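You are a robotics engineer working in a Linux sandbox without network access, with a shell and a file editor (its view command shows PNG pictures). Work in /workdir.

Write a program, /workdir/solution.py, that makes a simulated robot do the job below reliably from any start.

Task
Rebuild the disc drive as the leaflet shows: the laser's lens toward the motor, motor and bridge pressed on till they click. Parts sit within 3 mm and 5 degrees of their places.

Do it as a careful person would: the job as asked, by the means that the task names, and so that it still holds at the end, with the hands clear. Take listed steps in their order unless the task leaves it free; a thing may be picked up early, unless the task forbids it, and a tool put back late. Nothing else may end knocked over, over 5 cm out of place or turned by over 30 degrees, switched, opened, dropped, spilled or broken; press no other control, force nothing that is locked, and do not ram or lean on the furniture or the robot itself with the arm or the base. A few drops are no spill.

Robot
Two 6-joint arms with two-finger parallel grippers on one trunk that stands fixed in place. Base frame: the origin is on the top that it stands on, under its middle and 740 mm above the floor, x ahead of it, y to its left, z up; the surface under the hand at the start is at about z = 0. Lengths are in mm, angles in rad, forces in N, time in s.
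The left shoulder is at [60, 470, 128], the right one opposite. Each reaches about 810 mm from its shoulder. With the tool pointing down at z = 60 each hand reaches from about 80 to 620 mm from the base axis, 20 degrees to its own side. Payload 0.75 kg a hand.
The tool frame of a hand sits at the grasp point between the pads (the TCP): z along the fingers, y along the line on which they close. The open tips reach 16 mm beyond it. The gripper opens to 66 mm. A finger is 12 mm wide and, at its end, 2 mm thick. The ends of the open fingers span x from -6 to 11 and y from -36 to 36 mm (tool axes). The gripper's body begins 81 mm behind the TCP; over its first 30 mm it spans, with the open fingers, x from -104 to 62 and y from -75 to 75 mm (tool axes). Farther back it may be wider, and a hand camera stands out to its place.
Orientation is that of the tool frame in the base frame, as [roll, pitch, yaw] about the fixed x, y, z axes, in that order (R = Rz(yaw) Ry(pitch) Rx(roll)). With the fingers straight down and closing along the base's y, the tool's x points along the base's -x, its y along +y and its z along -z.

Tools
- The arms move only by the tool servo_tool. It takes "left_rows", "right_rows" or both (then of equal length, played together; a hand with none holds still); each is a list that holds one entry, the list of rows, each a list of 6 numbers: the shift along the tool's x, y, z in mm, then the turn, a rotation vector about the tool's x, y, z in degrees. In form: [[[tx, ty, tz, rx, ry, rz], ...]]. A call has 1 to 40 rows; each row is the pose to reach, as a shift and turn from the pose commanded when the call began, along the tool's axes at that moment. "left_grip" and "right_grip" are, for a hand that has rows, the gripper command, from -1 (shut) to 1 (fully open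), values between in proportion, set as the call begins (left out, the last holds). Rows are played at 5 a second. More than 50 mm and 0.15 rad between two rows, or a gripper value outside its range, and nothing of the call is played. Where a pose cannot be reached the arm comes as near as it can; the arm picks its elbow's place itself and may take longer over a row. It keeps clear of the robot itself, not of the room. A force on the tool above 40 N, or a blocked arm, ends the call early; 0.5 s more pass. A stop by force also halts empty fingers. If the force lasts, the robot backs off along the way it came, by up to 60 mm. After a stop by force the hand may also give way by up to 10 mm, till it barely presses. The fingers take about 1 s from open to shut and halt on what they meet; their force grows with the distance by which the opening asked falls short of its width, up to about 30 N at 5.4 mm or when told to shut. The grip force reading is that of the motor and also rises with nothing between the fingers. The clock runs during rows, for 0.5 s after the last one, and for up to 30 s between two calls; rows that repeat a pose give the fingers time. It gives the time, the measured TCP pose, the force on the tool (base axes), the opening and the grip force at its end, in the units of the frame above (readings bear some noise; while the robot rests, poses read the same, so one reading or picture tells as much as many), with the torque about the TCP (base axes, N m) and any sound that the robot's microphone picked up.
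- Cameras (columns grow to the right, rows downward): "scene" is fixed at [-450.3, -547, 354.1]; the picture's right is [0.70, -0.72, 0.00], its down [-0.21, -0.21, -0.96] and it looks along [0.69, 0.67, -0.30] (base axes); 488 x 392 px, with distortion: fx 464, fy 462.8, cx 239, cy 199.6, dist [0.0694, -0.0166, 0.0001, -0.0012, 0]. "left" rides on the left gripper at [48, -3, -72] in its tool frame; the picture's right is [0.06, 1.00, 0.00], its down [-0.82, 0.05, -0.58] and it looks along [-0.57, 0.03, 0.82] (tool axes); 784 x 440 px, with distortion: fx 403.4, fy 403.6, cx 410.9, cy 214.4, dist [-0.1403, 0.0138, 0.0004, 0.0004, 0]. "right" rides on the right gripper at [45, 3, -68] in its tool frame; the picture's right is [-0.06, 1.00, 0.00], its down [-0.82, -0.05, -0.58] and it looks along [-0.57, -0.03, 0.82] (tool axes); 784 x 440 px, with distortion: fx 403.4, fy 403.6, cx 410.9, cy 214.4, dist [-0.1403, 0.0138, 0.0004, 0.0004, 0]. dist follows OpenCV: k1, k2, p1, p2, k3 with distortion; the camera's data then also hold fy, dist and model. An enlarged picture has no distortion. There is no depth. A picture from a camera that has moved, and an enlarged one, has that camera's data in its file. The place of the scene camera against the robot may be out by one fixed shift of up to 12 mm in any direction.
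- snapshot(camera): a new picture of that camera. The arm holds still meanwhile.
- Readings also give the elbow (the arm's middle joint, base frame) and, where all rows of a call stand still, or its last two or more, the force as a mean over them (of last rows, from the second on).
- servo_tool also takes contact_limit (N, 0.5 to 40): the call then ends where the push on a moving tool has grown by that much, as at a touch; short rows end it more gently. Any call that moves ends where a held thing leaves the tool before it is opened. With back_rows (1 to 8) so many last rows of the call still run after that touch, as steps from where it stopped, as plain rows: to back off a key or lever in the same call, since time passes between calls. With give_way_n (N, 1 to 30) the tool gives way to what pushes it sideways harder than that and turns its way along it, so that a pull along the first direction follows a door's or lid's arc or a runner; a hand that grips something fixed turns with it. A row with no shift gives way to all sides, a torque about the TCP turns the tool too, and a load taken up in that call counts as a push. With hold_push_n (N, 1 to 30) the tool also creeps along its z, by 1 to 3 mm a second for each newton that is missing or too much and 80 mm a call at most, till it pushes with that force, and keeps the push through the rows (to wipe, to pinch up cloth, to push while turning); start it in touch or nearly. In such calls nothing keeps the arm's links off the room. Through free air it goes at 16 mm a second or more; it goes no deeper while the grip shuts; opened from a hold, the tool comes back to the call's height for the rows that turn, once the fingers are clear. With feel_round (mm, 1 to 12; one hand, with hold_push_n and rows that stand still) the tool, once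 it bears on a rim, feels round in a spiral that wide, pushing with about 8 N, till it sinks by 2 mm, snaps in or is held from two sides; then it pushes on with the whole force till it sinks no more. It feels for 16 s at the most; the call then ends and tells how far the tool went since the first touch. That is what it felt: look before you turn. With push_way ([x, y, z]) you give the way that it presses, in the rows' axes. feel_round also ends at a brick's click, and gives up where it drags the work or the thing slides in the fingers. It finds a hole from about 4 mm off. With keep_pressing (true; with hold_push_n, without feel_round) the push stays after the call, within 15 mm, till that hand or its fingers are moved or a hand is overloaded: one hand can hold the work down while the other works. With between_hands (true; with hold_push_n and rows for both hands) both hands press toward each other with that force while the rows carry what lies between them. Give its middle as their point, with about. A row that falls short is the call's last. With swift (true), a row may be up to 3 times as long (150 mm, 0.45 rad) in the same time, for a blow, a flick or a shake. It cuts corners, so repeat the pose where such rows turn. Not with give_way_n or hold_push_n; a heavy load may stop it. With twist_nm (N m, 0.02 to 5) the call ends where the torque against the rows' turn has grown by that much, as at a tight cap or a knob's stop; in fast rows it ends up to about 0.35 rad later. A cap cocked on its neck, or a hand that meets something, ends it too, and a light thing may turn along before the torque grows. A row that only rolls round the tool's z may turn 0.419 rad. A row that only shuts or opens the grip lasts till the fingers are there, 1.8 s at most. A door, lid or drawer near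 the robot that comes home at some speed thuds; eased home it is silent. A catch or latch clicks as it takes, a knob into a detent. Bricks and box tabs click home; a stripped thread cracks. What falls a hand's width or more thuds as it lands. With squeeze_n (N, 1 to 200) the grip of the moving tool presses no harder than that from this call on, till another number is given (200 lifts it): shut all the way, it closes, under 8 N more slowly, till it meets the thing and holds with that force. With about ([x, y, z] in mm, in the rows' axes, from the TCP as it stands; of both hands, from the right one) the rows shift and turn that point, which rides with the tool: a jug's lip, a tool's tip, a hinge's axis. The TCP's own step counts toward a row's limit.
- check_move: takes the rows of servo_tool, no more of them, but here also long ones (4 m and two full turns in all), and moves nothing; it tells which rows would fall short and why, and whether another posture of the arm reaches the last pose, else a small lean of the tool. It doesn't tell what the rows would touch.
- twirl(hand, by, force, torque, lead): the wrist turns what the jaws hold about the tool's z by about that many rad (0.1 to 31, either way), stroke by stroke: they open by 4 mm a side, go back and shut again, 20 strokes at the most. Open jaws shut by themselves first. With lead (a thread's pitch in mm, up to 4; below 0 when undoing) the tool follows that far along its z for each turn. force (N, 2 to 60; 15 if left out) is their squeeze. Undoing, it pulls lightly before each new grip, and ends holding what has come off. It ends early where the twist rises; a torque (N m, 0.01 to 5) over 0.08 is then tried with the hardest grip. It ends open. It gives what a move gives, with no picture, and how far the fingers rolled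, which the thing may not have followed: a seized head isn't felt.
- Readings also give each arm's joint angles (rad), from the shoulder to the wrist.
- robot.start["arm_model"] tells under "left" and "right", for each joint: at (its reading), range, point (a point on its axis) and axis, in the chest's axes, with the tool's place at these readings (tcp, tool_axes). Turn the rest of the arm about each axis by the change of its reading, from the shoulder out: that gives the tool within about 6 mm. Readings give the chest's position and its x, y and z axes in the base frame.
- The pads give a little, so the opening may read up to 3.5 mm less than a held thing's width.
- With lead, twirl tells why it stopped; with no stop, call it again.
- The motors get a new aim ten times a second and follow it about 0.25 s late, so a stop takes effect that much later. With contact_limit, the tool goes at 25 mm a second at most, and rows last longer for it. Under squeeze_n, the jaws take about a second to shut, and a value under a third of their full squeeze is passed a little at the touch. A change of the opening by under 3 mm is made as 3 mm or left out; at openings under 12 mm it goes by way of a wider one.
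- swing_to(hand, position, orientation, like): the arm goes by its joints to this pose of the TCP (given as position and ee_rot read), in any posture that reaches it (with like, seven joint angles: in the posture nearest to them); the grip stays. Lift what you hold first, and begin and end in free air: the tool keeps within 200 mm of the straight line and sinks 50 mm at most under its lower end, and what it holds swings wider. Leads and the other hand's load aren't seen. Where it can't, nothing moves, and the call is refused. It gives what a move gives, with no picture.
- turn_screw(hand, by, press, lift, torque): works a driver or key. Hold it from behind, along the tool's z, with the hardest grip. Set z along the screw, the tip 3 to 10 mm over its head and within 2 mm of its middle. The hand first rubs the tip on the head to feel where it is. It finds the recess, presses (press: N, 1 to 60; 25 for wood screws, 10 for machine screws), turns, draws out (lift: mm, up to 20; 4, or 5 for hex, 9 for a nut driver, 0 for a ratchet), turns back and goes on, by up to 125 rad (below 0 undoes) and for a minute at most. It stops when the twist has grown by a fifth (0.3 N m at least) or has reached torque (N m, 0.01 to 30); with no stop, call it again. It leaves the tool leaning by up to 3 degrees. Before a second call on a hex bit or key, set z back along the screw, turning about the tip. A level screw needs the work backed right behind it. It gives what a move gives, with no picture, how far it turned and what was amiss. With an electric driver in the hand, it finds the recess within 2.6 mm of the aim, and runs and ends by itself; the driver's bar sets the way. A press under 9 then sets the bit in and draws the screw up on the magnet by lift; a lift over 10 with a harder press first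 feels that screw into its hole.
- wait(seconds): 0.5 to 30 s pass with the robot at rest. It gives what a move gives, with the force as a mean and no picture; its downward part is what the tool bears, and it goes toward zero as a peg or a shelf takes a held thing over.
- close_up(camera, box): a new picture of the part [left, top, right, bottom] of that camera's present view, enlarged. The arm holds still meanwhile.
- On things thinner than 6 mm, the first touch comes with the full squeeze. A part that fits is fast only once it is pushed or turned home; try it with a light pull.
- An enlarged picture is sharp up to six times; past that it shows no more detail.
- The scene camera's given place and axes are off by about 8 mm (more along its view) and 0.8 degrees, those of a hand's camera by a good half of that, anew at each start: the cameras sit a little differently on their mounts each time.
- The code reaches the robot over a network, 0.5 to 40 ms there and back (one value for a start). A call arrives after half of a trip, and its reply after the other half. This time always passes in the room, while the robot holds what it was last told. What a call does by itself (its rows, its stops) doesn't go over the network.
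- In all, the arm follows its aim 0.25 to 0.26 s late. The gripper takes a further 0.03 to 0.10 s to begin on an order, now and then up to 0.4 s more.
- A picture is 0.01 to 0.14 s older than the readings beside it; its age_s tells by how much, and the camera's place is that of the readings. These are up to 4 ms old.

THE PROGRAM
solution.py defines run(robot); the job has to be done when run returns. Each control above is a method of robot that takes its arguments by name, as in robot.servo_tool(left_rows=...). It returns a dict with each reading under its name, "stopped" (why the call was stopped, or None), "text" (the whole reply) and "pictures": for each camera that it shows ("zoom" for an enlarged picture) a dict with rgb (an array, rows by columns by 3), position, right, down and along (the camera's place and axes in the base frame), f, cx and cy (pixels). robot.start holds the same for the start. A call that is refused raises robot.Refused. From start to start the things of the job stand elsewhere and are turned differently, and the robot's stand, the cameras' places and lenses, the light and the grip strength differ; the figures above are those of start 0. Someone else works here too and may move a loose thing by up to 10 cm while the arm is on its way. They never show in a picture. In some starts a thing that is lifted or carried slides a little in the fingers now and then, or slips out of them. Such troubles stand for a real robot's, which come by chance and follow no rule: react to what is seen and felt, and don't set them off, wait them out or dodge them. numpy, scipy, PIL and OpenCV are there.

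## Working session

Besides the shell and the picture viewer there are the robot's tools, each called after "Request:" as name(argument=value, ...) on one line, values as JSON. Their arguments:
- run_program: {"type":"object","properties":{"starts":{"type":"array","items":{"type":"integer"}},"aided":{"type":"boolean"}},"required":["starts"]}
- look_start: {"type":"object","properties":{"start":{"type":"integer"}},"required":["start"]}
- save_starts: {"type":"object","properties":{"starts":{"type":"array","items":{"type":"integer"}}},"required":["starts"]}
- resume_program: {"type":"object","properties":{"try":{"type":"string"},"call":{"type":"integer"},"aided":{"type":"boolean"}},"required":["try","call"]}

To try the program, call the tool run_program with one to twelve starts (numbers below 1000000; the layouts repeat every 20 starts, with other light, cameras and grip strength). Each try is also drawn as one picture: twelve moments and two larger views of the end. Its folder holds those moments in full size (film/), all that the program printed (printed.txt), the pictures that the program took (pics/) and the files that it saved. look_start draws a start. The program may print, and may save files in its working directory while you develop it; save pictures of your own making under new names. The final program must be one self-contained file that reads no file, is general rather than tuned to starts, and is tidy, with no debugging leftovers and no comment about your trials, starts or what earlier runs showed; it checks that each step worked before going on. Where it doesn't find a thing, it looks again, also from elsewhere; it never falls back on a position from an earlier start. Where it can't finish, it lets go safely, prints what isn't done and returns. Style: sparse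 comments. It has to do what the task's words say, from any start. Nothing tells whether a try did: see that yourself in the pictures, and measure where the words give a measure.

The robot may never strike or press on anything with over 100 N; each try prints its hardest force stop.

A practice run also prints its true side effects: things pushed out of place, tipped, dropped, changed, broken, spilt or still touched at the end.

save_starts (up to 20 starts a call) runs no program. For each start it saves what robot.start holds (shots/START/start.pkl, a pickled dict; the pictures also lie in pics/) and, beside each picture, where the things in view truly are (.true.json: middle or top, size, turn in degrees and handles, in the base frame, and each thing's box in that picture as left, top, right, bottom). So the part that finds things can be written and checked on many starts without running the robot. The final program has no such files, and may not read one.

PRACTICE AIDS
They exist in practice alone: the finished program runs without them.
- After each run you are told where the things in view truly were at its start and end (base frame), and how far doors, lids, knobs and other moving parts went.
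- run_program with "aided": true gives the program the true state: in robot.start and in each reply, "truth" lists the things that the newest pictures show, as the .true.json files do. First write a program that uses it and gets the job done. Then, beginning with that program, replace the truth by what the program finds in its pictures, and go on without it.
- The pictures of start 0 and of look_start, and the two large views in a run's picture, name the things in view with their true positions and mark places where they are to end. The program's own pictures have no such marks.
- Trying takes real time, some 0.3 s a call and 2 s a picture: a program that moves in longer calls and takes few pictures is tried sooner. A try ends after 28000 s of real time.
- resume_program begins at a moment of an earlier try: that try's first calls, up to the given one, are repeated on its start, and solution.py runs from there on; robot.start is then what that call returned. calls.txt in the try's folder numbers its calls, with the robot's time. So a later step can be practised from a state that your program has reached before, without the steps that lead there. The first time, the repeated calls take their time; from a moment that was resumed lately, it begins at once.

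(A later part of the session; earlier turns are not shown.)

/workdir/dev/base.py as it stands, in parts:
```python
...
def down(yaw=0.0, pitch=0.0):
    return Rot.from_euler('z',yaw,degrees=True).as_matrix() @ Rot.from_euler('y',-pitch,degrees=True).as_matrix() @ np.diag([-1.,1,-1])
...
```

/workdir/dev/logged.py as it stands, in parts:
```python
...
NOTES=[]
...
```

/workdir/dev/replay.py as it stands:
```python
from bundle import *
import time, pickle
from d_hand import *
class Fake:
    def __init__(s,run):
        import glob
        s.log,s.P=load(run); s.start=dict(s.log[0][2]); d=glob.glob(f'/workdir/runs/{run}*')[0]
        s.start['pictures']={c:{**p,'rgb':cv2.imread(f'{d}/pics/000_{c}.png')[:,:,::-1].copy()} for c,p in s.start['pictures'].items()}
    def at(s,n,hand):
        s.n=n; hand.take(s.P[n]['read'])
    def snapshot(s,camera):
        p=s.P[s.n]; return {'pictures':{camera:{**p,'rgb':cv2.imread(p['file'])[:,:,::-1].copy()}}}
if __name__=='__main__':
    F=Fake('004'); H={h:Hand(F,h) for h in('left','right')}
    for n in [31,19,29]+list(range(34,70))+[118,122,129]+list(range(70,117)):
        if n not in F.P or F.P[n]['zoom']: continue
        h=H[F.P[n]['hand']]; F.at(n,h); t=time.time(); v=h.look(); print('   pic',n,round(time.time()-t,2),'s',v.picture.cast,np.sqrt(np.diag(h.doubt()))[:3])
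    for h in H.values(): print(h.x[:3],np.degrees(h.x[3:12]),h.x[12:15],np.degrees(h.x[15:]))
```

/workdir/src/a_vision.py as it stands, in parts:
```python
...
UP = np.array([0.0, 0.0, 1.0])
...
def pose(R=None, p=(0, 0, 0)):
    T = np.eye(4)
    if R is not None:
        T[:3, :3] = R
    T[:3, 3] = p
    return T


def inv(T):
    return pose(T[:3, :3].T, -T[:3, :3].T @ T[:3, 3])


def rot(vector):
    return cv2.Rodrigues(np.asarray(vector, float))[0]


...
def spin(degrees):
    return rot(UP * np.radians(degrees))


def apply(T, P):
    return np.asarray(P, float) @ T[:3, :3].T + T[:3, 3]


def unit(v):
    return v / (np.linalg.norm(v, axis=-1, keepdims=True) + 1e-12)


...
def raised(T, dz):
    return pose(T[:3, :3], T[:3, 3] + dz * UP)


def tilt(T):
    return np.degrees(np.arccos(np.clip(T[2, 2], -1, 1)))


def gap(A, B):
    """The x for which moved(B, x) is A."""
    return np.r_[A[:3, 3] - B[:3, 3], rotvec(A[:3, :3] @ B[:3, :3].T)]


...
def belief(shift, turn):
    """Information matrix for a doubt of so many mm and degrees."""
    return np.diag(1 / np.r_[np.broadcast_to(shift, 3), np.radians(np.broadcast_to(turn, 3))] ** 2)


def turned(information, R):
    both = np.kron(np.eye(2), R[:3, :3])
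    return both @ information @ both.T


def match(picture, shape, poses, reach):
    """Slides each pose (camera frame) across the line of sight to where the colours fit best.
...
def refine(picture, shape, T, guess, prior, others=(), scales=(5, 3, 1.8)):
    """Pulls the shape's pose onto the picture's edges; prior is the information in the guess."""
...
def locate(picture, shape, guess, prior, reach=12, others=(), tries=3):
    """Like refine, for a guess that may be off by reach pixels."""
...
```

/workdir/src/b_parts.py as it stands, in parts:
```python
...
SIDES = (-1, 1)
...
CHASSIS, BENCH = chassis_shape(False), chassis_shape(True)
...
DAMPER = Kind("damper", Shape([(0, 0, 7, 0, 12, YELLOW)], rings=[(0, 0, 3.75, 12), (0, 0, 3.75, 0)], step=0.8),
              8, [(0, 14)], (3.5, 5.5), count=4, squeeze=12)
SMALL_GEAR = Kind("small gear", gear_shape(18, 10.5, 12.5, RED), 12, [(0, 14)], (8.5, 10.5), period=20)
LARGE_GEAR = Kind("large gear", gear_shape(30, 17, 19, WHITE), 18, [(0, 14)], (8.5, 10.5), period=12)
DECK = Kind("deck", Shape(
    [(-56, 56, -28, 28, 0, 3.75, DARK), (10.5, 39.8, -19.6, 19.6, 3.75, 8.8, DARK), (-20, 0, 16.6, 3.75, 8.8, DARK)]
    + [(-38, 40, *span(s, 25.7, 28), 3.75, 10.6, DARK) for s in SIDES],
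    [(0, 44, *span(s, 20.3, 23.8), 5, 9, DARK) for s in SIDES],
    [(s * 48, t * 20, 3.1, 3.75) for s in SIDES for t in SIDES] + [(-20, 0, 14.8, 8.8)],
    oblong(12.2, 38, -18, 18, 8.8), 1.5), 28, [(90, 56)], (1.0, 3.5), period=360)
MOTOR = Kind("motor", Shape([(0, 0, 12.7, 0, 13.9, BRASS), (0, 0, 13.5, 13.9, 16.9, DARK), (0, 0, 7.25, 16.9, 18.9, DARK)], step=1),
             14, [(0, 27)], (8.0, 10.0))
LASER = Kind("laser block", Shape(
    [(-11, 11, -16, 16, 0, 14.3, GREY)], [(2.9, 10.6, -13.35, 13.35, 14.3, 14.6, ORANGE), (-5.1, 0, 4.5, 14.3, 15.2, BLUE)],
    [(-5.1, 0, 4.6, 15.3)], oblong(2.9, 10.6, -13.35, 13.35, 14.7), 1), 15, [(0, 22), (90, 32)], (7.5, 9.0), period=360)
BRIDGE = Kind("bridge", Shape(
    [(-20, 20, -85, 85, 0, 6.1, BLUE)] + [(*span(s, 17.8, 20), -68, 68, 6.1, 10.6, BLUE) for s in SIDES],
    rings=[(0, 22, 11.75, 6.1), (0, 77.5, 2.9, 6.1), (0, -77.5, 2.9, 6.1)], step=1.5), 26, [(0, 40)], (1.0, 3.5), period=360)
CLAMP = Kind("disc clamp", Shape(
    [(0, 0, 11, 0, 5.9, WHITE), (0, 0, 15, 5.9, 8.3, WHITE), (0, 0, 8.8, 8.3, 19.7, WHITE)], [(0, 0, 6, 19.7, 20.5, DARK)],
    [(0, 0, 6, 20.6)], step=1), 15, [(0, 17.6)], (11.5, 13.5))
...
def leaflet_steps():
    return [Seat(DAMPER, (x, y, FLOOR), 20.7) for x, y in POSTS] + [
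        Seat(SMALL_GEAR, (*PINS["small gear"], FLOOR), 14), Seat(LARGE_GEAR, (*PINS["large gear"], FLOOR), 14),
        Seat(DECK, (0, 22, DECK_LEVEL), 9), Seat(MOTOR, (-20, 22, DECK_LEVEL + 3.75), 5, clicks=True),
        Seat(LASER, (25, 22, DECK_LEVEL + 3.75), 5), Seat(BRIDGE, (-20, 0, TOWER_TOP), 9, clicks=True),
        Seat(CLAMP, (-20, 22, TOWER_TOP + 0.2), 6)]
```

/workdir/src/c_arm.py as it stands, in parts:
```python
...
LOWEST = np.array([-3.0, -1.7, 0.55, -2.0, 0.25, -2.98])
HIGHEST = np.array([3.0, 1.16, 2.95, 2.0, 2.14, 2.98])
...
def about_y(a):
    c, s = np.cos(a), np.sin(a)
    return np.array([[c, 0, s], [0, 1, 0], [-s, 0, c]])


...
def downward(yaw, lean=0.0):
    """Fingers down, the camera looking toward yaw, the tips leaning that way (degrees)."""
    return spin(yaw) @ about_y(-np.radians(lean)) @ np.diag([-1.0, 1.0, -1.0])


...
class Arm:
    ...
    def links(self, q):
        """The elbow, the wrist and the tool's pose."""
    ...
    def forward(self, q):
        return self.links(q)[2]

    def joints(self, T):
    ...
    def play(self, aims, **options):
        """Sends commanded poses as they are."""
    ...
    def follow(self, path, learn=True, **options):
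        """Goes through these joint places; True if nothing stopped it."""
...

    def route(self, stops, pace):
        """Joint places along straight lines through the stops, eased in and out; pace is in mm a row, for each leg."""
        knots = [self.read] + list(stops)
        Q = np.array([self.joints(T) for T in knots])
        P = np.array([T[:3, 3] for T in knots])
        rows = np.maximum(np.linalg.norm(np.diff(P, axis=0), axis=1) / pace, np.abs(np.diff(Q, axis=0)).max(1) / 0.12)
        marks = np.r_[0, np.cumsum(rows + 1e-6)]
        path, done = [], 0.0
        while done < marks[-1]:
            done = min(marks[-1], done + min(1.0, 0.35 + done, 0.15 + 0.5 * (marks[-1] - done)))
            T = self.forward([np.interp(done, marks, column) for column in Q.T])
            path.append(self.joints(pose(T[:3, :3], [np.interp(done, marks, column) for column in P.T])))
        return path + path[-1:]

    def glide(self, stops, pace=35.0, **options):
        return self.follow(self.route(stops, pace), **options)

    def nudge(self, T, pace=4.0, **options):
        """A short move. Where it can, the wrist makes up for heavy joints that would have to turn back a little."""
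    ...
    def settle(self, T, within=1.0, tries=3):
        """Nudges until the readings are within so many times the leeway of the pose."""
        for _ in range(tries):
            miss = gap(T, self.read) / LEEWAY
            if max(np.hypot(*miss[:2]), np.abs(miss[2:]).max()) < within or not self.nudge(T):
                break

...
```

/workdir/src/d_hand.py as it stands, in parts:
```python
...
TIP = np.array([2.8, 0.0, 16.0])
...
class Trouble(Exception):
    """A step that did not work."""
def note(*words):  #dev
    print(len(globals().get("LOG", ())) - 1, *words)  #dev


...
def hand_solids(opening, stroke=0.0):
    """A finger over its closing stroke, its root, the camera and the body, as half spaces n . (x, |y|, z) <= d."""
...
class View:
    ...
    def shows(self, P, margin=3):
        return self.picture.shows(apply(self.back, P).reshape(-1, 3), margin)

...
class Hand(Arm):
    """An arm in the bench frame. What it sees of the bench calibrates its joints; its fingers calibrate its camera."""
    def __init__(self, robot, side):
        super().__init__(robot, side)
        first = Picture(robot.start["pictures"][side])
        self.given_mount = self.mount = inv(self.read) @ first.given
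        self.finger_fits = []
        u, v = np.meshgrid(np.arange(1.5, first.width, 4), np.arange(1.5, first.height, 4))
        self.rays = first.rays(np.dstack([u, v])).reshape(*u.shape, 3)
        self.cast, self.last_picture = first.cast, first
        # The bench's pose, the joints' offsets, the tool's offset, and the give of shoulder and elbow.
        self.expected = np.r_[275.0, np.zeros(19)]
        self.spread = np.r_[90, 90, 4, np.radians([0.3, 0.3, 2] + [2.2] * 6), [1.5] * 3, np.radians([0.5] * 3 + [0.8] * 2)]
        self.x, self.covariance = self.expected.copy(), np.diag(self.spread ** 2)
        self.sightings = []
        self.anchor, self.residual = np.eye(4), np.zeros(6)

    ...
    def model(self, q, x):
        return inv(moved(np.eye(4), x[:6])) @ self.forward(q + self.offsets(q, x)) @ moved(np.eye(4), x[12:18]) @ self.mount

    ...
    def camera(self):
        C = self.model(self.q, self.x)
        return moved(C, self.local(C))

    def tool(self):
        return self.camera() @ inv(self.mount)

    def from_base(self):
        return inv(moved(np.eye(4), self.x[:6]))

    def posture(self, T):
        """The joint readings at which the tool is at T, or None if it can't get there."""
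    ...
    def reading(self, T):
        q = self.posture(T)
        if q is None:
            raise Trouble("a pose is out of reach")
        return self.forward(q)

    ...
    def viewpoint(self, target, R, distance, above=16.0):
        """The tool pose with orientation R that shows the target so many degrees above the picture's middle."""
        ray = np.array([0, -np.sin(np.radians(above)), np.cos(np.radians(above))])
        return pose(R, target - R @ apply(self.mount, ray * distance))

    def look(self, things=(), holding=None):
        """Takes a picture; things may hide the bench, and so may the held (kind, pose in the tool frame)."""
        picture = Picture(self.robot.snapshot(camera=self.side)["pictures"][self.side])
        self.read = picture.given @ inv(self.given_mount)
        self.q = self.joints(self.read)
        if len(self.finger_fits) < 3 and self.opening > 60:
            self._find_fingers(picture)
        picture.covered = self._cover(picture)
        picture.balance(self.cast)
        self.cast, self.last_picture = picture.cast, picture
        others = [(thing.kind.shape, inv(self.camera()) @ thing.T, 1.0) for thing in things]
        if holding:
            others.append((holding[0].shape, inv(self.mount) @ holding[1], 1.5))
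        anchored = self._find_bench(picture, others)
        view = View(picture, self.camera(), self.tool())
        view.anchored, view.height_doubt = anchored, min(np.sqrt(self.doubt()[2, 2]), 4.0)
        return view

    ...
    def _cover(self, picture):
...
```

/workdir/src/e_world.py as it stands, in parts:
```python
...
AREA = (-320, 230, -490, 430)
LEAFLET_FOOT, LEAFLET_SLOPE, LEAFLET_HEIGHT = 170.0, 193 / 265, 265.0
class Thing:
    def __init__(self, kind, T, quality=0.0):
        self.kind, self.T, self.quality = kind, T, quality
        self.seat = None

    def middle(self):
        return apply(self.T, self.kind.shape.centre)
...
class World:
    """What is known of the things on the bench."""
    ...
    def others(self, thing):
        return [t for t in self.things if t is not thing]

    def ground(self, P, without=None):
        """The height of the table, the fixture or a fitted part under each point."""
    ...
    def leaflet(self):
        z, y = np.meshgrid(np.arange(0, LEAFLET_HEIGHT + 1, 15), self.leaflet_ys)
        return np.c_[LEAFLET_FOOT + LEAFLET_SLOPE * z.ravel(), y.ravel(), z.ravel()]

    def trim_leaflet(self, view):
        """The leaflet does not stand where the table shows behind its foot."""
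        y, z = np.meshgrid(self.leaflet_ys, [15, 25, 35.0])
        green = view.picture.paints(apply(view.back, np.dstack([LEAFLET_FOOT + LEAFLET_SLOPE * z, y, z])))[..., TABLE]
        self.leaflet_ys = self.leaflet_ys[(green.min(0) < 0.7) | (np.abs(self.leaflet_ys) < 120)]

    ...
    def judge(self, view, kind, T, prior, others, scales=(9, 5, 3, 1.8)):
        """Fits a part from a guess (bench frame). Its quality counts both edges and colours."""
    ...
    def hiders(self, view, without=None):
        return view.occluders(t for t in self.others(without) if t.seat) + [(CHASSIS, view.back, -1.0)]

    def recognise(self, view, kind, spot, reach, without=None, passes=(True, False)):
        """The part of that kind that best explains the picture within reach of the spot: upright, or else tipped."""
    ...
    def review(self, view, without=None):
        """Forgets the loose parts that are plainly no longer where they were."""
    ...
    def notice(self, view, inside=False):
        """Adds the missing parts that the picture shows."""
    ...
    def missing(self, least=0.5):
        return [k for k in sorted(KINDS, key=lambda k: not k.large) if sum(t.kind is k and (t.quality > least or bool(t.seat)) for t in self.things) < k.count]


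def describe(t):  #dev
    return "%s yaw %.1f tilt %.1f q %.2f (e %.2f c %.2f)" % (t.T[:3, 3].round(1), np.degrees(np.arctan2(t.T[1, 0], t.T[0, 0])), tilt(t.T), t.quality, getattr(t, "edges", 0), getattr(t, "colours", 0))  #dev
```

```bash
cd /workdir && cat > src/f_plan.py <<'E'
from e_world import *

# ---------------------------------------------------------------- planning

LEANS = (0, 10, -10, 17, -17, 24, -24, 31, -31, 38, -38)
ROOMY = 7.0
CORNERS = np.array([(x, y, z) for x0, x1, y1, z in ((25, 80, 27, -56), (-104, 62, 75, -81)) for x in (x0, x1) for y in (-y1, y1)], float)


def column(middle, radius, height):
    a, z = np.meshgrid(np.linspace(0, 2 * np.pi, 20, endpoint=False), np.arange(0, height, 20))
    return np.c_[middle[0] + radius * np.cos(a.ravel()), middle[1] + radius * np.sin(a.ravel()), z.ravel()]


def thinned(P, cell=2.5):
    return P[np.unique(np.floor(P / cell) @ [1e6, 1e3, 1], return_index=True)[1]]


def box_planes(kind, G):
    """The box round a part that lies at G, as half spaces."""
    normals = np.vstack([G[:3, :3].T, -G[:3, :3].T])
    return np.c_[normals, (apply(G, kind.shape.cloud) @ normals.T).max(0)]


def depth_in(solids, P):
    """About how far the nearest point is outside the convex solids."""
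    if not len(P):
        return 99.0
    return float((np.tensordot(P, solids[..., :3], (1, 2)) - solids[..., 3]).max(2).min())


def grip_pose(yaw, lean, tip):
    """The tool's pose in the frame of the part that it holds."""
    R = downward(yaw, lean)
    return pose(R, tip * UP - R @ TIP)


def backed(T, distance):
    return T @ pose(p=(0, 0, -distance))


class Plan:
    """A way to carry a part: the tool's pose at the pick, and the part's pose at the other end."""

    def __init__(self, cost, hand, width, pick, goal):
        self.cost, self.hand, self.width, self.pick, self.goal = cost, hand, width, pick, goal


class Space:
    """The room that a hand has, with one thing left out."""

    def __init__(self, world, hand, without=None):
        self.world, self.hand, self.without = world, hand, without
        base = hand.from_base()
        self.shoulder = apply(base, hand.shoulder)
        self.mast = apply(base, np.zeros(3))
        clouds = [BENCH.cloud[BENCH.cloud[:, 2] > 9], world.leaflet(), column(self.mast, 60, 420), column(self.shoulder, 62, 200)]
        self.cloud = thinned(np.vstack(clouds + [t.cloud() for t in world.others(without)]))

    def clearance(self, T, opening, stroke=0.0, load=None, cloud=None):
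        """Millimetres between the hand, with its load, and anything else."""
        cloud = self.cloud if cloud is None else cloud
        P = (cloud - T[:3, 3]) @ T[:3, :3]
        P = P[(np.abs(P - [-10, 0, -50]) < [130, 110, 130]).all(1)]
        solids = hand_solids(opening, stroke)
        folded = np.c_[P[:, 0], np.abs(P[:, 1]), P[:, 2]]
        near = (np.abs(P[:, :2]) < [60, 80]).all(1)
        room = min(depth_in(solids[:2], folded[near]), depth_in(solids[2:], folded[P[:, 2] < -30]) - 4, apply(T, CORNERS)[:, 2].min() - 12)
        return room if load is None else min(room, depth_in(load[None], P))

    def footing(self, T, opening, stroke):
        """The height of the fingertips over what is under them."""
        tips = apply(T, [(x, s * (opening / 2 + y), 16) for x in (-2, 7.7) for s in SIDES for y in (1.7, -stroke)])
        return (tips[:, 2] - self.world.ground(tips, self.without)).min()

    def strain(self, T):
        """How awkward a pose is for the arm; infinite if it is out of reach or the arm has no room."""
        q = self.hand.posture(T)
        if q is None:
            return np.inf
        elbow, wrist, _ = self.hand.links(q)
        forearm = np.linspace(elbow, wrist, 5)
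        if np.hypot(*forearm[:, :2].T).min() < 115 or elbow[1] > abs(self.hand.shoulder[1]) + 20:
            return np.inf
        margin = np.minimum(q - LOWEST, HIGHEST - q)
        return 12 * np.maximum(0.2 - margin, 0).sum() + 3 * max(1.1 - q[2], 0) + 0.3 * abs(q[5])

    def cost(self, T, opening, stroke, headroom):
        """Grows as a pose gets tight or awkward."""
        strain = self.strain(T)
        if np.isfinite(strain):
            strain = max(strain, self.strain(raised(T, headroom)) - 1)
        if not np.isfinite(strain):
            return np.inf
        room = self.clearance(T, opening, stroke)
        footing = self.footing(T, opening, stroke)
        return strain + max(ROOMY - room, 0) + 6 * max(1 - room, 0) + 2 * max(2 - footing, 0) + 6 * max(-footing, 0)

    def way(self, T, opening, load=None, pace=35.0):
        """Joint places that lead to T: straight up, across at the lowest safe height, and straight down."""
        hand, here = self.hand, self.hand.tool()
        far = np.linalg.norm((T - here)[:2, 3])
        hub = self.shoulder + 330 * unit(-self.shoulder * [1, 1, 0] + [100, 0, 0])
        best, most = None, -np.inf
        for height, via in [(h, False) for h in (0, 50, 70, 90, 115, 150)] + [(h, True) for h in (110, 160, 210)]:
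            if height == 0 and far > 25 and min(here[2, 3], T[2, 3]) < 62:
                continue
            ends = [raised(E, max(height + 16 - E[2, 3], 0)) for E in (here, T)]
            middle = [pose(downward(np.degrees(np.arctan2(*(hub - self.shoulder)[1::-1]))), [*hub[:2], height])] * via
            postures = [hand.posture(S) for S in [ends[0]] + middle + [ends[1], T]]
            if any(q is None for q in postures[1:]):
                continue
            stops = [hand.forward(q) for q in postures if q is not None]
            across = hand.route(stops[1:-1] or stops[:1], 20.0, start=stops[0])
            if any(((q < LOWEST - 0.04) | (q > HIGHEST + 0.04)).any() for q in across):
                continue
            shift = hand.tool()[:3, 3] - hand.model(hand.q, hand.x)[:3, 3] - (hand.tool() - hand.tool() @ hand.mount)[:3, 3]
            poses = [hand.model(q, hand.x) @ inv(hand.mount) for q in across]
            room = min(self.clearance(S, opening, 0, load) for S in poses)
            if room > most:
                best, most = stops, room
            if room > (12 if far > 25 else 1):
                break
        if best is None or most < -4:
            raise Trouble("there is no free way")
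        paces = np.full(len(best), pace)
        paces[[0, -1]] = np.minimum(pace, 18.0)
        return hand.route(best, paces)


def grips(kind):
    """(yaw in the part's frame, width) of each way to close on a part."""
    if kind.round:
        return [(yaw, kind.grips[0][1]) for yaw in range(0, 360, 15)]
    return [(way + turn, width) for way, width in kind.grips for turn in (90, 270)]


def open_for(width):
    return min(width + 14, 66)


def loosened(width):
    return min(width + 7, 64)


def plan_carry(world, hands, thing, goals, active, leans=LEANS, keep=None):
    """The cheapest way to carry a thing to one of the goals. goals(grip in the part's frame) gives (extra cost, pose) pairs.
    keep is a tool pose that the hand in use is already near."""
    kind, best = thing.kind, Plan(np.inf, None, 0, None, None)
    own = thinned(thing.cloud())
    for hand in sorted(hands, key=lambda h: h is not active):
        space = Space(world, hand, thing)
        for lean in leans:
            for k, tip in enumerate(kind.tips):
                base = 0.09 * abs(lean) + 0.7 * k + 1.0 * (hand is not active)
                if base >= best.cost:
                    continue
                picks = []
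                for yaw, width in grips(kind):
                    grip = grip_pose(yaw, lean, tip + 5 * np.sin(np.radians(abs(lean))))
                    T, opening = thing.T @ grip, open_for(width)
                    if T[2, 2] > -0.7 or hand.posture(backed(T, 45)) is None:
                        continue
                    cost = base + space.cost(T, opening, (opening - width) / 2, 40) + 12 * abs(T[2, 1])
                    if keep is not None and hand is active:
                        cost += min(np.linalg.norm(gap(T, keep)[3:]) * 8, 2.0) - 2.0
                    if cost < best.cost and space.clearance(T, opening, cloud=own) > 0.5:
                        picks.append((cost, yaw, width, grip, T))
                for cost, yaw, width, grip, T in sorted(picks, key=lambda p: p[0])[:1 if kind.round and tilt(thing.T) < 10 else 6]:
                    for extra, goal in goals(grip):
                        if cost + extra < best.cost:
                            place = goal @ grip
                            total = cost + extra + space.cost(place, loosened(width), 4, 45) + 0.25 * np.linalg.norm(gap(place, T)[3:])
                            if total < best.cost:
                                best = Plan(total, hand, width, T, goal)
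    return best


def seat_goals(seat):
    turns = range(0, 360, 15) if seat.kind.round else [0]
    return lambda grip: [(0.0, seat.T @ pose(spin(a))) for a in turns]


def resting_goals(world, thing):
    """Free places on the board, with the part as near upright as the grip allows."""
    kind = thing.kind
    x, y = np.meshgrid(np.arange(-110.0, 111, 20), np.arange(-310.0, 311, 20))
    spots = np.c_[x.ravel(), y.ravel()]
    taken = np.vstack([BENCH.cloud[BENCH.cloud[:, 2] > 9]] + [t.cloud() for t in world.others(thing)])[::4, :2]
    room = np.linalg.norm(spots[:, None] - taken, axis=2).min(1) - kind.shape.radius
    room[(np.abs(spots) < [90, 100]).all(1)] = -99
    worth = np.minimum(room, 45) - 0.08 * np.linalg.norm(spots - [-20, np.copysign(200, thing.T[1, 3])], axis=1)
    spots = spots[np.argsort(-worth)[:2]]

    def goals(grip):
        found = []
        for lean in (0, 20, -20, 34, -34):
            for yaw in range(0, 360, 30):
                R = downward(yaw, lean) @ grip[:3, :3].T
                slope = tilt(pose(R))
                if slope < 33 or slope < tilt(thing.T) - 45:
                    low = (kind.shape.cloud @ R[2]).min()
                    found += [(0.06 * abs(lean) + 0.1 * slope + 0.4 * k, pose(R, np.r_[spot - (R @ kind.shape.centre)[:2], 8 - low]))
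                              for k, spot in enumerate(spots)]
        return sorted(found, key=lambda pair: pair[0])[:48]
    return goals


class Survey:
    """Chooses views that show what has not been seen yet, nearest to a place first."""

    def __init__(self, world, focus, spread):
        x, y = np.meshgrid(np.arange(*AREA[:2], 25.0), np.arange(*AREA[2:], 25.0))
        self.world, self.P = world, np.c_[x.ravel(), y.ravel(), np.full(x.size, 12.0)]
        behind = (self.P[:, 0] > LEAFLET_FOOT) & (np.abs(self.P[:, 1]) < 130)
        self.worth = ~behind / (1 + (np.linalg.norm(self.P[:, :2] - focus[:2], axis=1) / spread) ** 4)

    def shown(self, picture, camera):
        C = apply(inv(camera), self.P)
        ray = self.P - camera[:3, 3]
        far = np.linalg.norm(ray, axis=1)
        return picture.shows(C, 22) * np.clip((480 - far) / 100, 0, 1) * np.clip((-ray[:, 2] / far - 0.5) / 0.2, 0, 1)

    def saw(self, view):
        self.worth *= 1 - 0.9 * self.shown(view.picture, view.camera)

    def next_view(self, hands, active):
        best = (0.0, None, None)
        chosen = np.argsort(-self.worth)[:120]
        targets = thinned(self.P[chosen], 70)
        for hand in hands:
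            space, views = Space(self.world, hand), []
            for target in targets:
                outward = np.degrees(np.arctan2(*(target - space.shoulder)[1::-1]))
                for turn in (0, 50, -50, 100, -100, 160):
                    for lean in (-14, 8):
                        T = hand.viewpoint(target, downward(outward + turn, lean), 270, 14)
                        gain = self.worth @ self.shown(hand.open_picture, T @ hand.mount)
                        views.append((gain * (1.0 if hand is active else 0.6) * (1 - abs(turn) / 900), T))
            for gain, T in sorted(views, key=lambda pair: -pair[0]):
                if gain <= best[0]:
                    break
                if space.strain(T) < 4 and space.clearance(T, 66) > 25:
                    best = (gain, hand, T)
        return best
E
sed -i '/shift = hand.tool()\[:3, 3\]/d' src/f_plan.py
python3 - <<'E'
s=open('/workdir/src/c_arm.py').read()
s=s.replace('''    def route(self, stops, pace):''','''    def route(self, stops, pace, start=None):''').replace("knots = [self.read] + list(stops)","knots = [self.read if start is None else start] + list(stops)")
open('/workdir/src/c_arm.py','w').write(s)
s=open('/workdir/src/d_hand.py').read()
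s=s.replace("self.cast, self.last_picture = first.cast, first","self.cast, self.open_picture = first.cast, first\n        first.covered = self._cover(first)")
s=s.replace("self.cast, self.last_picture = picture.cast, picture","self.cast = picture.cast")
open('/workdir/src/d_hand.py','w').write(s)
E
cat > src/g_job.py <<'E'
from f_plan import *

# ---------------------------------------------------------------- the job

PARKS = {"left": (330, 340, 230), "right": (230, -400, 250)}


class Dropped(Trouble):
    """The part has left the fingers."""


class Load:
    """A part in the fingers, at G in the tool frame."""

    def __init__(self, thing, G, width):
        self.thing, self.kind, self.G, self.width = thing, thing.kind, G, width


def misplacement(seat, T):
    """How far a part is from its seat: sideways, upward (mm), and its turn (degrees)."""
    x = gap(T, seat.T)
    return np.hypot(*x[:2]), x[2], tilt(T) if seat.kind.round else np.degrees(np.linalg.norm(x[3:]))


class Job:
    def __init__(self, robot):
        self.hands = [Hand(robot, side) for side in ("left", "right")]
        self.world = World()
        self.seats = leaflet_steps()
        self.hand, self.load = None, None
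        self.survey = Survey(self.world, np.array([-40.0, -90.0]), 300)

    # ---- moving and looking

    def park(self, hand):
        x, y, z = PARKS[hand.side]
        T = pose(downward(np.degrees(np.arctan2(y - hand.shoulder[1], x - hand.shoulder[0]))), (x, y, z))
        if hand.sightings:
            hand.follow(Space(self.world, hand).way(hand.model(hand.joints(T), hand.x) @ inv(hand.mount), hand.opening))
        else:
            hand.glide([T])

    def use(self, hand):
        if self.hand not in (None, hand):
            self.park(self.hand)
        self.hand = hand

    def travel(self, T, opening=None):
        hand, load = self.hand, self.load
        space = Space(self.world, hand, load and load.thing)
        path = space.way(T, opening or hand.opening, load and box_planes(load.kind, load.G), 28.0 if load else 38.0)
        options = {hand.side + "_grip": opening / 33 - 1} if opening else {}
        if not hand.follow(path, **options):
            note("stopped", hand.stopped)  #dev
            self.check_load()
            hand.glide([raised(hand.read, 25)])
            raise Trouble("the arm was stopped on its way")
        self.check_load()

    def check_load(self):
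        if self.load and self.hand.opening < self.load.width - 6.5:
            raise Dropped("the %s left the fingers" % self.load.kind.name)

    def look(self):
        load = self.load
        return self.hand.look(self.world.others(load and load.thing), load and (load.kind, load.G))

    def scan(self, T, inside=False):
        self.travel(T, 66)
        view = self.look()
        self.world.review(view)
        self.world.notice(view, inside)
        self.survey.saw(view)

    def calibrate(self, hand):
        """Finds the chassis, then views it from other sides to learn how this arm's readings are off."""
        self.use(hand)
        inward = -60.0 if hand.side == "left" else 60.0
        for shift in ((0, 0), (60, 0), (-60, 0), (0, 60), (0, -60)):
            hand.glide([hand.reading(hand.viewpoint(np.array([*shift, 10.0]), downward(inward, -5), 340))])
            view = self.look()
            if view.anchored:
                break
        else:
            raise Trouble("the chassis was not found")
        self.world.trim_leaflet(view)
        for turn, lean, distance in ((-55, 5, 260), (70, 8, 230)):
            target = np.array([0, -inward, 10])
            views = [hand.viewpoint(target, downward(inward + np.sign(inward) * k * turn, lean), distance) for k in (1, 0.6, 0.3)]
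            space = Space(self.world, hand)
            for T in views:
                if np.isfinite(space.strain(T)) and space.clearance(T, 66) > 30:
                    self.scan(T)
                    break

    def search(self, wanted, views, inside=False, hands=None):
        """Looks at what has not been seen yet until wanted() holds."""
        for _ in range(views):
            if wanted():
                break
            gain, hand, T = self.survey.next_view(hands or self.hands, self.hand)
            note("search", round(gain, 1), hand and hand.side, hand and T[:3, 3].round(), [k.name for k in self.world.missing()])  #dev
            if hand is None:
                break
            self.use(hand)
            self.scan(T, inside)

    def loose(self, kind):
        return [t for t in self.world.things if t.kind is kind and not t.seat]

    def lose(self, thing, spread):
        """The thing is somewhere round where it was."""
        if thing in self.world.things:
            self.world.things.remove(thing)
        self.survey = Survey(self.world, thing.middle(), spread)

    def find(self, kind):
        self.search(lambda: any(t.quality > 0.45 for t in self.loose(kind)), 12, inside=True)
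        if not self.loose(kind):
            self.survey, self.world.duds = Survey(self.world, np.zeros(3), 250), []
            raise Trouble("no %s was found" % kind.name)
        return min(self.loose(kind), key=lambda t: (t.quality < 0.5, t.failures, tilt(t.T) > 15, np.linalg.norm(t.middle())))

    # ---- taking

    def plan(self, thing, seat, keep=None):
        """A plan to the seat if there is a fair one, else to a free place on the board."""
        plan = plan_carry(self.world, self.hands, thing, seat_goals(seat), self.hand, keep=keep) if tilt(thing.T) < 55 else None
        if plan is None or plan.cost > 14:
            leans = (0, 20, -20, 35, -35, 50, -50, 58, -58) + ((80, -80, 110, -110, 145, -145, 180) if tilt(thing.T) > 60 else ())
            other = plan_carry(self.world, self.hands, thing, resting_goals(self.world, thing), self.hand, leans, keep)
            if plan is None or other.cost + 8 < plan.cost:
                plan, seat = other, None
        if plan.hand is None:
            raise Trouble("the %s can't be reached" % thing.kind.name)
        plan.seat = seat
        note("plan", plan.hand.side, "cost %.1f" % plan.cost, "seat" if seat else "rest", "tool", plan.pick[:3, 3].round(), plan.pick[:3, 2].round(2), plan.pick[:3, 0].round(2))  #dev
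        return plan

    def inspect(self, thing, reach):
        """A close look at a loose thing; False if it is not there."""
        view = self.look()
        seen = self.world.recognise(view, thing.kind, thing.middle(), reach, thing)
        note("inspect", thing.kind.name, describe(seen), "moved", (seen.middle() - thing.middle()).round(1))  #dev
        if seen.quality > 0.36:
            thing.T, thing.quality = seen.T, max(seen.quality, 0.51)
            self.world.review(view, thing)
            return True
        self.world.duds.append((thing.kind, thing.middle()))
        self.lose(thing, 110)
        self.world.notice(view)
        self.survey.saw(view)
        return False

    def approach(self, thing, seat):
        """Brings a hand over the thing, with a plan that rests on a close look."""
        plan = self.plan(thing, seat)
        for k in range(4):
            self.use(plan.hand)
            over = backed(plan.pick, 45)
            self.travel(over, 66)
            if not self.inspect(thing, 35 if thing.kind.large else 20):
                raise Trouble("the %s is not where it was seen" % thing.kind.name)
            plan = self.plan(thing, seat, plan.pick)
            x = gap(backed(plan.pick, 45), over)
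            if plan.hand is self.hand and np.linalg.norm(x[:3]) < 14 and np.linalg.norm(x[3:]) < 0.15:
                break
        self.use(plan.hand)
        return plan

    def take(self, thing, plan):
        hand, kind = self.hand, thing.kind
        opening = open_for(plan.width)
        above = hand.reading(backed(plan.pick, 16))
        hand.glide([above], 12.0, **{hand.side + "_grip": opening / 33 - 1})
        hand.settle(above, 2.5, 2)
        target = hand.reading(plan.pick)
        hand.nudge(target)
        hand.settle(target, 2.0, 2)
        G = inv(hand.tool()) @ thing.T
        note("take miss", gap(hand.tool(), plan.pick)[:3].round(1), hand.stopped)  #dev
        hand.grip(0, 8, squeeze_n=kind.squeeze)
        note("gripped", hand.opening, hand.grip_force)  #dev
        if not plan.width - 6 < hand.opening < plan.width + 3:
            hand.grip(opening)
            hand.glide([backed(hand.read, 30)], 10.0)
            raise Trouble("the fingers missed the %s" % kind.name)
        G[1, 3] -= apply(G, kind.shape.centre)[1]
        self.load = Load(thing, G, plan.width)
        hand.glide([raised(hand.read, 14)], 6.0)
        self.check_load()

    # ---- putting

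    def sight_load(self):
        """Looks at the part in the fingers and gives its pose on the bench."""
        hand, load = self.hand, self.load
        view = self.look()
        shape, to_camera = load.kind.shape, inv(hand.mount)
        prior = turned(belief([2.5, 0.7, 2.5], [1.5, 4, 1.5 if not load.kind.round else 6]), to_camera)
        guesses = [to_camera @ load.G @ pose(spin(a)) for a in (np.arange(0, load.kind.period, 4) if 0 < load.kind.period < 90 else [0])]
        fit = max((locate(view.picture, shape, G, prior, 16, tries=2) for G in guesses), key=lambda f: f.score)
        if fit.score < 0.5:
            swung = [to_camera @ pose(about_y(np.radians(a)), TIP) @ pose(p=-TIP) @ load.G for a in range(-60, 61, 10)]
            for _, G in match(view.picture, shape, swung, 12)[:3]:
                fit = max(fit, refine(view.picture, shape, G, G, prior / 4, scales=(9, 5, 3, 1.8)), key=lambda f: f.score)
        note("in hand", load.kind.name, "score %.2f n %d" % (fit.score, fit.count), "change", (gap(hand.mount @ fit.T, load.G) * [1, 1, 1, 57, 57, 57]).round(1), "open", hand.opening, view.anchored)  #dev
        NOTES.append(("hand", len(LOG) - 1, load.kind.name, fit.T, view.camera, fit.score, hand.mount, hand.opening))  #dev
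        if fit.score > 0.35:
            load.G = hand.mount @ fit.T
        return hand.tool() @ load.G

    def aim(self, goal, height):
        """The tool pose that holds the load so high over the goal; a round part keeps its turn."""
        load = self.load
        if load.kind.round:
            M = self.hand.tool() @ load.G
            axis = np.cross(M[:3, 2], goal[:3, 2])
            goal = pose(rot(unit(axis) * np.arcsin(np.linalg.norm(axis))) @ M[:3, :3], goal[:3, 3])
        return raised(goal, height) @ inv(load.G)

    def line_up(self, seat, height):
        """Brings the load straight over its seat."""
        hand = self.hand
        for k in range(6):
            M = self.sight_load()
            aside, up, turn = misplacement(seat, M)
            note("line up", (M[:3, 3] - seat.T[:3, 3]).round(1), "turn %.1f" % turn)  #dev
            slack = 1 + 0.25 * k
            if k and aside < 0.6 * slack and abs(up - height) < 3 and turn < (0.6 if seat.kind.large else 2.0) * slack:
                break
            if tilt(M) > 25:
                raise Trouble("the %s has turned in the fingers" % seat.kind.name)
            hand.settle(hand.reading(self.aim(seat.T, height)))
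            self.check_load()

    def lower(self, seat, height, **options):
        """Goes down with the load; gives how far it stayed above the height."""
        hand = self.hand
        target = hand.reading(self.aim(seat.T, height))
        hand.nudge(target, 2.5, learn=False, **options)
        self.check_load()
        note("lower to", height, "left", gap(hand.read, target)[:3].round(1), "force", hand.force, hand.stopped, hand.sounds)  #dev
        return hand.read[2, 3] - target[2, 3]

    def insert(self, seat):
        hand = self.hand
        for attempt in range(4):
            self.line_up(seat, seat.depth + 4)
            entered = seat.depth < 10 or self.lower(seat, seat.depth - 8) < 4.5
            if entered:
                self.lower(seat, -2.0)
                M = self.sight_load()
                aside, up, turn = misplacement(seat, M)
                note("lowered", (M[:3, 3] - seat.T[:3, 3]).round(1), "turn %.1f" % turn)  #dev
                if aside < 2.5 and up < 0.7 * seat.depth:
                    return
            hand.glide([hand.reading(self.aim(seat.T, seat.depth + 6))], 5.0)
        raise Trouble("the %s would not go in" % seat.kind.name)

    def press(self, force):
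        """Presses straight down."""
        hand = self.hand
        before = hand.read
        hand.sounds = ""
        hand.play([hand.command] * 15, hold_push_n=force, push_way=(-hand.read[2, :3]).round(4).tolist())
        note("press", gap(hand.read, before).round(2), hand.force, hand.stopped, LOG[-1][2]["text"].splitlines()[-3:], hand.sounds)  #dev
        hand.command = hand.read

    def release(self):
        hand, load = self.hand, self.load
        load.thing.T = hand.tool() @ load.G
        hand.grip(loosened(load.width), 4, squeeze_n=200)
        self.load = None
        hand.glide([raised(hand.read, 24), backed(raised(hand.read, 24), 20)], np.array([8.0, 14.0]))

    def put_down(self, goal):
        """Sets the load down on a free place."""
        hand, load = self.hand, self.load
        self.travel(raised(goal, 14) @ inv(load.G))
        M = self.sight_load()
        self.hand.glide([raised(hand.read, 8.5 - apply(M, load.kind.shape.cloud)[:, 2].min())], 4.0)
        self.release()
        hand.grip(66, 2)
        self.inspect(load.thing, 25)

    def verify(self, seat, thing):
        self.hand.grip(66, 2)
        view = self.look()
        seen = self.world.judge(view, seat.kind, seat.T, belief([3, 3, 2], [3, 3, 6]), self.world.hiders(view, thing))
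        aside, up, turn = misplacement(seat, seen.T)
        note("verify", seat.kind.name, describe(seen), "off", (seen.T[:3, 3] - seat.T[:3, 3]).round(1))  #dev
        NOTES.append(("seat", len(LOG) - 1, seat.kind.name, view.back @ seen.T, view.camera, seen.quality, self.hand.mount, self.hand.opening))  #dev
        if seen.quality > 0.25 and aside < 2.5 and up < 2.5 and turn < 5:
            thing.T, thing.seat, seat.part = seat.T, seat, thing
        else:
            self.inspect(thing, 20)
            raise Trouble("the %s does not sit right" % seat.kind.name)

    def fit(self, seat):
        thing = self.find(seat.kind)
        thing.failures += 1
        plan = self.approach(thing, seat)
        self.take(thing, plan)
        if not plan.seat:
            thing.failures -= 1
            return self.put_down(plan.goal)
        self.travel(raised(plan.goal, seat.depth + 12) @ inv(self.load.G))
        self.insert(seat)
        if seat.clicks:
            self.press(28)
        self.release()
        self.verify(seat, thing)

    def recover(self, trouble):
        """Leaves the hand empty and in free air."""
        print("trouble:", trouble)
        hand, load = self.hand, self.load
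        if load and not isinstance(trouble, Dropped):
            goals = resting_goals(self.world, load.thing)(inv(load.G))
            space = Space(self.world, hand, load.thing)
            costs = [extra + space.cost(goal @ inv(load.G), loosened(load.width), 4, 45) for extra, goal in goals]
            try:
                if costs and np.isfinite(min(costs)):
                    return self.put_down(goals[int(np.argmin(costs))][1])
            except Trouble as further:
                print("trouble:", further)
        if self.load:
            load.thing.T = hand.tool() @ load.G
            self.load = None
            self.lose(load.thing, 130)
            hand.grip(loosened(load.width), 3, squeeze_n=200)
            hand.glide([raised(hand.read, 30)], 10.0)

    def run(self):
        left, right = self.hands
        self.park(right)
        self.calibrate(left)
        self.search(lambda: not {DECK, BRIDGE, CLAMP} & set(self.world.missing(0.45)), 2, hands=[left])
        self.calibrate(right)
        self.search(lambda: not self.world.missing(0.45), 7)
        for t in self.world.things: note("known", t.kind.name, describe(t))  #dev
        for seat in self.seats:
            note("=====", seat.kind.name, "t", LOG[-1][2].get("time_s"))  #dev
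            for attempt in range(4):
                try:
                    self.fit(seat)
                except Trouble as trouble:
                    self.recover(trouble)
                if seat.part:
                    break
            else:
                break
        self.park(self.hand)
        print("not fitted:", [s.kind.name for s in self.seats if not s.part])


def run(robot):
    Job(robot).run()
E
sed -i 's/        self.seat = None\n\n    def middle/X/' src/e_world.py
python3 - <<'E'
s=open('/workdir/src/e_world.py').read()
s=s.replace("""        self.seat = None

    def middle""","""        self.seat, self.failures = None, 0

    def middle""")
open('/workdir/src/e_world.py','w').write(s)
E
cat > dev/t_plan.py <<'E'
from replay import *
from g_job import *
import glob,json,sys
import d_hand
NAMES={'rubber damper':DAMPER,'laser deck':DECK,'laser block':LASER,'large gear':LARGE_GEAR,'small gear':SMALL_GEAR,'disc clamp':CLAMP,'spindle motor':MOTOR,'clamp bridge':BRIDGE}
def truth(n):
    T={}
    for f in glob.glob(f'/workdir/shots/{n}/pics/*.true.json'):
        for t in json.load(open(f))['things']: T[(t['name'],tuple(t['centre']))]=t
    return list(T.values())
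for n in map(int,sys.argv[1:]):
    class R: start=pickle.load(open(f'/workdir/shots/{n}/start.pkl','rb'))
    J=Job(R); tr=truth(n); c=np.array([t for t in tr if t['name']=='drive chassis'][0]['centre'])*[1,1,0]
    ly=[t for t in tr if t['name']=='drive leaflet'][0]['centre'][1]-c[1]
    J.world.leaflet_ys=np.arange(ly-210,ly+211,15)
    for h in J.hands: h.x[:3]=c
    for t in tr:
        k=NAMES.get(t['name'])
        if k:
            Rm=spin(t['yaw']+90)@about_y(np.radians(t['tilt']))
            J.world.things.append(Thing(k,pose(Rm,np.array(t['centre'])-c-Rm@k.shape.centre),0.7))
    J.hand=J.hands[1]; print('start',n,c)
    for s in J.seats:
        th=J.loose(s.kind)
        if not th: continue
        th=th[0]; t0=time.time(); print(' ',s.kind.name,th.T[:3,3].round(),round(tilt(th.T)),end=' ')
        try:
            p=J.plan(th,s); J.hand=p.hand; place=p.goal@inv(th.T)@p.pick
            print('      place',place[:3,2].round(2),place[:3,0].round(2),'q',p.hand.posture(place),'%.1fs'%(time.time()-t0))
        except Trouble as e: print(e)
        th.T,th.seat=s.T,s
E
cd dev && python3 t_plan.py 3 8 0 2>&1 | cut -c1-170
```

```text
start 3 [275. -22.   0.]
  damper [ -38. -209.    8.] 0 -1 plan right cost 4.0 seat tool [ -37. -207.   28.] [ 0.  0. -1.] [-0.53 -0.85  0.  ]
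      place [ 0.  0. -1.] [-0.5  -0.87  0.  ] q [ 1.08  0.84  0.9  -0.    1.39  0.03] 1.2s
  damper [ 160. -231.    7.] 90 -1 plan right cost 269.9 rest tool [ 180. -227.   19.] [-0.52 -0.1  -0.85] [-0.83 -0.16  0.53]
      place [ 0.56  0.   -0.83] [-0.83 -0.   -0.56] q [ 1.29 -0.02  2.46 -0.91  0.75  1.99] 0.4s
  damper [-202. -234.    0.] 0 -1 plan right cost 3.4 seat tool [-202. -231.   20.] [ 0.  0. -1.] [-0.14 -0.99  0.  ]
      place [ 0.  0. -1.] [-0. -1.  0.] q [ 1.04  0.69  1.18  0.    1.27 -0.53] 0.9s
  damper [-110. -284.    8.] 0 -1 plan right cost 3.4 seat tool [-108. -282.   28.] [ 0.  0. -1.] [-0.63 -0.78  0.  ]
      place [ 0.  0. -1.] [-0.71 -0.71  0.  ] q [ 1.21  0.55  1.43 -0.    1.15  0.43] 0.9s
  small gear [  30. -337.    8.] 0 -1 plan right cost 2.9 seat tool [  32. -336.   33.] [ 0.  0. -1.] [-0.87 -0.5   0.  ]
      place [ 0.  0. -1.] [-0.5  -0.87  0.  ] q [ 1.11  0.45  1.59 -0.    1.1   0.06] 0.9s
  large gear [  17. -149.    8.] 0 -1 plan right cost 2.6 seat tool [  19. -147.   33.] [ 0.  0. -1.] [-0.66 -0.75  0.  ]
      place [ 0.  0. -1.] [-0.87 -0.5   0.  ] q [ 1.17  0.41  1.66 -0.    1.07  0.65] 0.8s
  deck [-50. 230.  17.] 0 -1 plan left cost 2.7 seat tool [-44. 230.  34.] [-0.17  0.   -0.98] [-0.98  0.    0.17]
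      place [-0.17  0.   -0.98] [-0.98  0.    0.17] q [-1.07  0.73  1.09 -0.16  1.4  -1.04] 0.0s
  motor [  19. -266.    9.] 0 -1 plan right cost 3.9 seat tool [  21. -264.   35.] [ 0.  0. -1.] [-0.77 -0.64  0.  ]
      place [ 0.  0. -1.] [-0.5  -0.87  0.  ] q [1.18 0.62 1.23 0.   1.29 0.13] 1.1s
  laser block [  95. -325.    8.] 0 -1 plan right cost 5.1 seat tool [  94. -322.   33.] [ 0.  0. -1.] [ 0.44 -0.9   0.  ]
      place [ 0.  0. -1.] [-1.  0.  0.] q [ 1.09  0.69  1.11 -0.    1.34  1.09] 0.2s
  bridge [ 85. 220.  17.] 0 -1 plan left cost 1.5 seat tool [ 85. 217.  34.] [ 0.  0. -1.] [0. 1. 0.]
      place [ 0.  0. -1.] [0. 1. 0.] q [-1.2   0.69  1.06  0.    1.39  0.38] 0.0s
  disc clamp [-105.  170.    9.] 0 -1 plan left cost 1.3 seat tool [-104.  167.   38.] [ 0.  0. -1.] [-0.22  0.97  0.  ]
      place [ 0.  0. -1.] [-0.97  0.26  0.  ] q [-1.17  0.59  1.19 -0.    1.36 -0.91] 0.3s
start 8 [325.  28.   0.]
  damper [ -13. -337.    8.] 0 -1 plan right cost 5.5 seat tool [ -15. -338.   29.] [ 0.22  0.19 -0.96] [-0.73 -0.61 -0.29]
      place [ 0.15  0.25 -0.96] [-0.48 -0.83 -0.29] q [ 1.05  0.87  0.87  0.    1.1  -0.  ] 1.0s
  damper [-159. -134.    0.] 0 -1 plan right cost 4.9 seat tool [-159. -134.   21.] [ 0.17  0.02 -0.98] [-0.98 -0.09 -0.17]
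      place [ 0.09  0.15 -0.98] [-0.49 -0.85 -0.17] q [ 1.2   0.79  1.01 -0.03  1.17  0.16] 1.3s
  damper [-256. -244.    0.] 0 -1 plan right cost 4.6 seat tool [-256. -244.   21.] [ 0.03  0.17 -0.98] [-0.15 -0.97 -0.17]
      place [ 0.09  0.15 -0.98] [-0.49 -0.85 -0.17] q [ 1.01  0.83  0.94  0.01  1.2  -0.04] 0.9s
  small gear [  -2. -271.    9.] 0 -1 plan right cost 2.9 seat tool [   0. -269.   33.] [ 0.  0. -1.] [-0.81 -0.59  0.  ]
      place [ 0.  0. -1.] [-0.5  -0.87  0.  ] q [ 1.07  0.67  1.21 -0.    1.26  0.02] 0.8s
  large gear [ 105. -207.    8.] 0 -1 plan right cost 2.6 seat tool [ 107. -205.   33.] [ 0.  0. -1.] [-0.72 -0.69  0.  ]
      place [ 0.  0. -1.] [-0.87 -0.5   0.  ] q [ 1.12  0.62  1.3  -0.    1.22  0.59] 0.7s
  deck [-50. 230.  17.] 0 -1 plan left cost 2.6 seat tool [-44. 230.  34.] [-0.17  0.   -0.98] [-0.98  0.    0.17]
      place [-0.17  0.   -0.98] [-0.98  0.    0.17] q [-0.94  0.67  1.2  -0.14  1.37 -0.91] 0.0s
  motor [  41. -283.    9.] 0 -1 plan right cost 5.5 seat tool [  41. -283.   36.] [ 0.15  0.09 -0.98] [-0.84 -0.51 -0.17]
      place [ 0.09  0.15 -0.98] [-0.49 -0.85 -0.17] q [ 1.14  0.74  1.03 -0.02  1.2   0.09] 1.2s
  laser block [ 102. -321.    8.] 0 -1 plan right cost 6.5 seat tool [ 109. -324.   33.] [-0.27  0.11 -0.96] [-0.88  0.37  0.29]
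      place [ 0.    0.29 -0.96] [0.   0.96 0.29] q [1.   0.74 1.05 0.18 1.1  2.51] 0.2s
  bridge [ 85. 220.  17.] 0 -1 plan left cost 1.5 seat tool [ 85. 217.  34.] [ 0.  0. -1.] [0. 1. 0.]
      place [ 0.  0. -1.] [0. 1. 0.] q [-1.07  0.6   1.23 -0.    1.31  0.5 ] 0.0s
  disc clamp [-23. 304.   9.] 0 -1 plan left cost 1.1 seat tool [-21. 302.  38.] [ 0.  0. -1.] [-0.81  0.59  0.  ]
      place [ 0.  0. -1.] [-0.97  0.26  0.  ] q [-1.04  0.51  1.33  0.    1.3  -0.78] 0.3s
start 0 [225.  28.   0.]
  damper [  34. -275.    8.] 0 -1 plan right cost 4.4 seat tool [  34. -275.   29.] [ 0.1   0.14 -0.98] [-0.59 -0.79 -0.17]
      place [ 0.04  0.17 -0.98] [-0.25 -0.95 -0.17] q [ 1.19  0.79  1.02  0.02  1.16 -0.13] 0.9s
  damper [ 158. -255.    7.] 90 -1 plan right cost 264.7 rest tool [ 178. -252.   19.] [-0.53 -0.06 -0.85] [-0.84 -0.1   0.53]
      place [ 0.48  0.28 -0.83] [-0.72 -0.41 -0.56] q [ 1.41 -0.12  2.58 -1.05  0.52  1.78] 0.4s
  damper [ -93. -214.    8.] 0 -1 plan right cost 3.7 seat tool [ -92. -211.   28.] [ 0.  0. -1.] [-0.26 -0.97  0.  ]
      place [ 0.  0. -1.] [-0. -1.  0.] q [ 1.17  0.78  1.02 -0.    1.34 -0.4 ] 0.9s
  damper [-193. -355.    0.] 0 -1 plan right cost 4.5 seat tool [-194. -350.   20.] [ 0.02 -0.17 -0.98] [ 0.12 -0.98  0.17]
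      place [ 0.04 -0.17 -0.98] [ 0.25 -0.95  0.17] q [ 1.38  0.8   0.99 -0.08  1.5  -0.45] 0.9s
  small gear [ 110. -272.    8.] 0 -1 plan right cost 2.9 seat tool [ 112. -270.   33.] [ 0.  0. -1.] [-0.73 -0.68  0.  ]
      place [ 0.  0. -1.] [-0.5  -0.87  0.  ] q [1.25 0.53 1.45 0.   1.16 0.2 ] 0.9s
  large gear [  99. -134.    8.] 0 -1 plan right cost 2.7 seat tool [ 100. -132.   33.] [ 0.  0. -1.] [-0.5  -0.87  0.  ]
      place [ 0.  0. -1.] [-0.87 -0.5   0.  ] q [1.31 0.51 1.5  0.   1.14 0.79] 0.8s
  deck [-50. 230.  17.] 0 -1 plan left cost 2.7 seat tool [-44. 230.  34.] [-0.17  0.   -0.98] [-0.98  0.    0.17]
      place [-0.17  0.   -0.98] [-0.98  0.    0.17] q [-1.12  0.5   1.51 -0.17  1.22 -1.05] 0.0s
  motor [  -8. -159.    9.] 0 -1 plan right cost 4.1 seat tool [  -7. -157.   35.] [ 0.  0. -1.] [-0.5  -0.87  0.  ]
      place [ 0.  0. -1.] [-0.26 -0.97  0.  ] q [ 1.3   0.75  1.01 -0.    1.39 -0.01] 1.6s
  laser block [ -61. -316.    8.] 0 -1 plan right cost 5.6 seat tool [ -63. -314.   33.] [ 0.  0. -1.] [ 0.63 -0.78  0.  ]
      place [ 0.  0. -1.] [-1.  0.  0.] q [1.22 0.8  0.9  0.   1.43 1.22] 0.2s
  bridge [ 85. 220.  17.] 0 -1 plan left cost 1.3 seat tool [ 85. 217.  34.] [ 0.  0. -1.] [0. 1. 0.]
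      place [ 0.  0. -1.] [0. 1. 0.] q [-1.26  0.46  1.46 -0.    1.22  0.32] 0.0s
  disc clamp [-43. 313.   9.] 0 -1 plan left cost 2.6 seat tool [-38. 307.  38.] [-0.19  0.22 -0.96] [-0.61  0.73  0.29]
      place [-0.28  0.08 -0.96] [-0.92  0.25  0.29] q [-1.13  0.51  1.37 -0.23  1.46 -0.82] 0.4s
```

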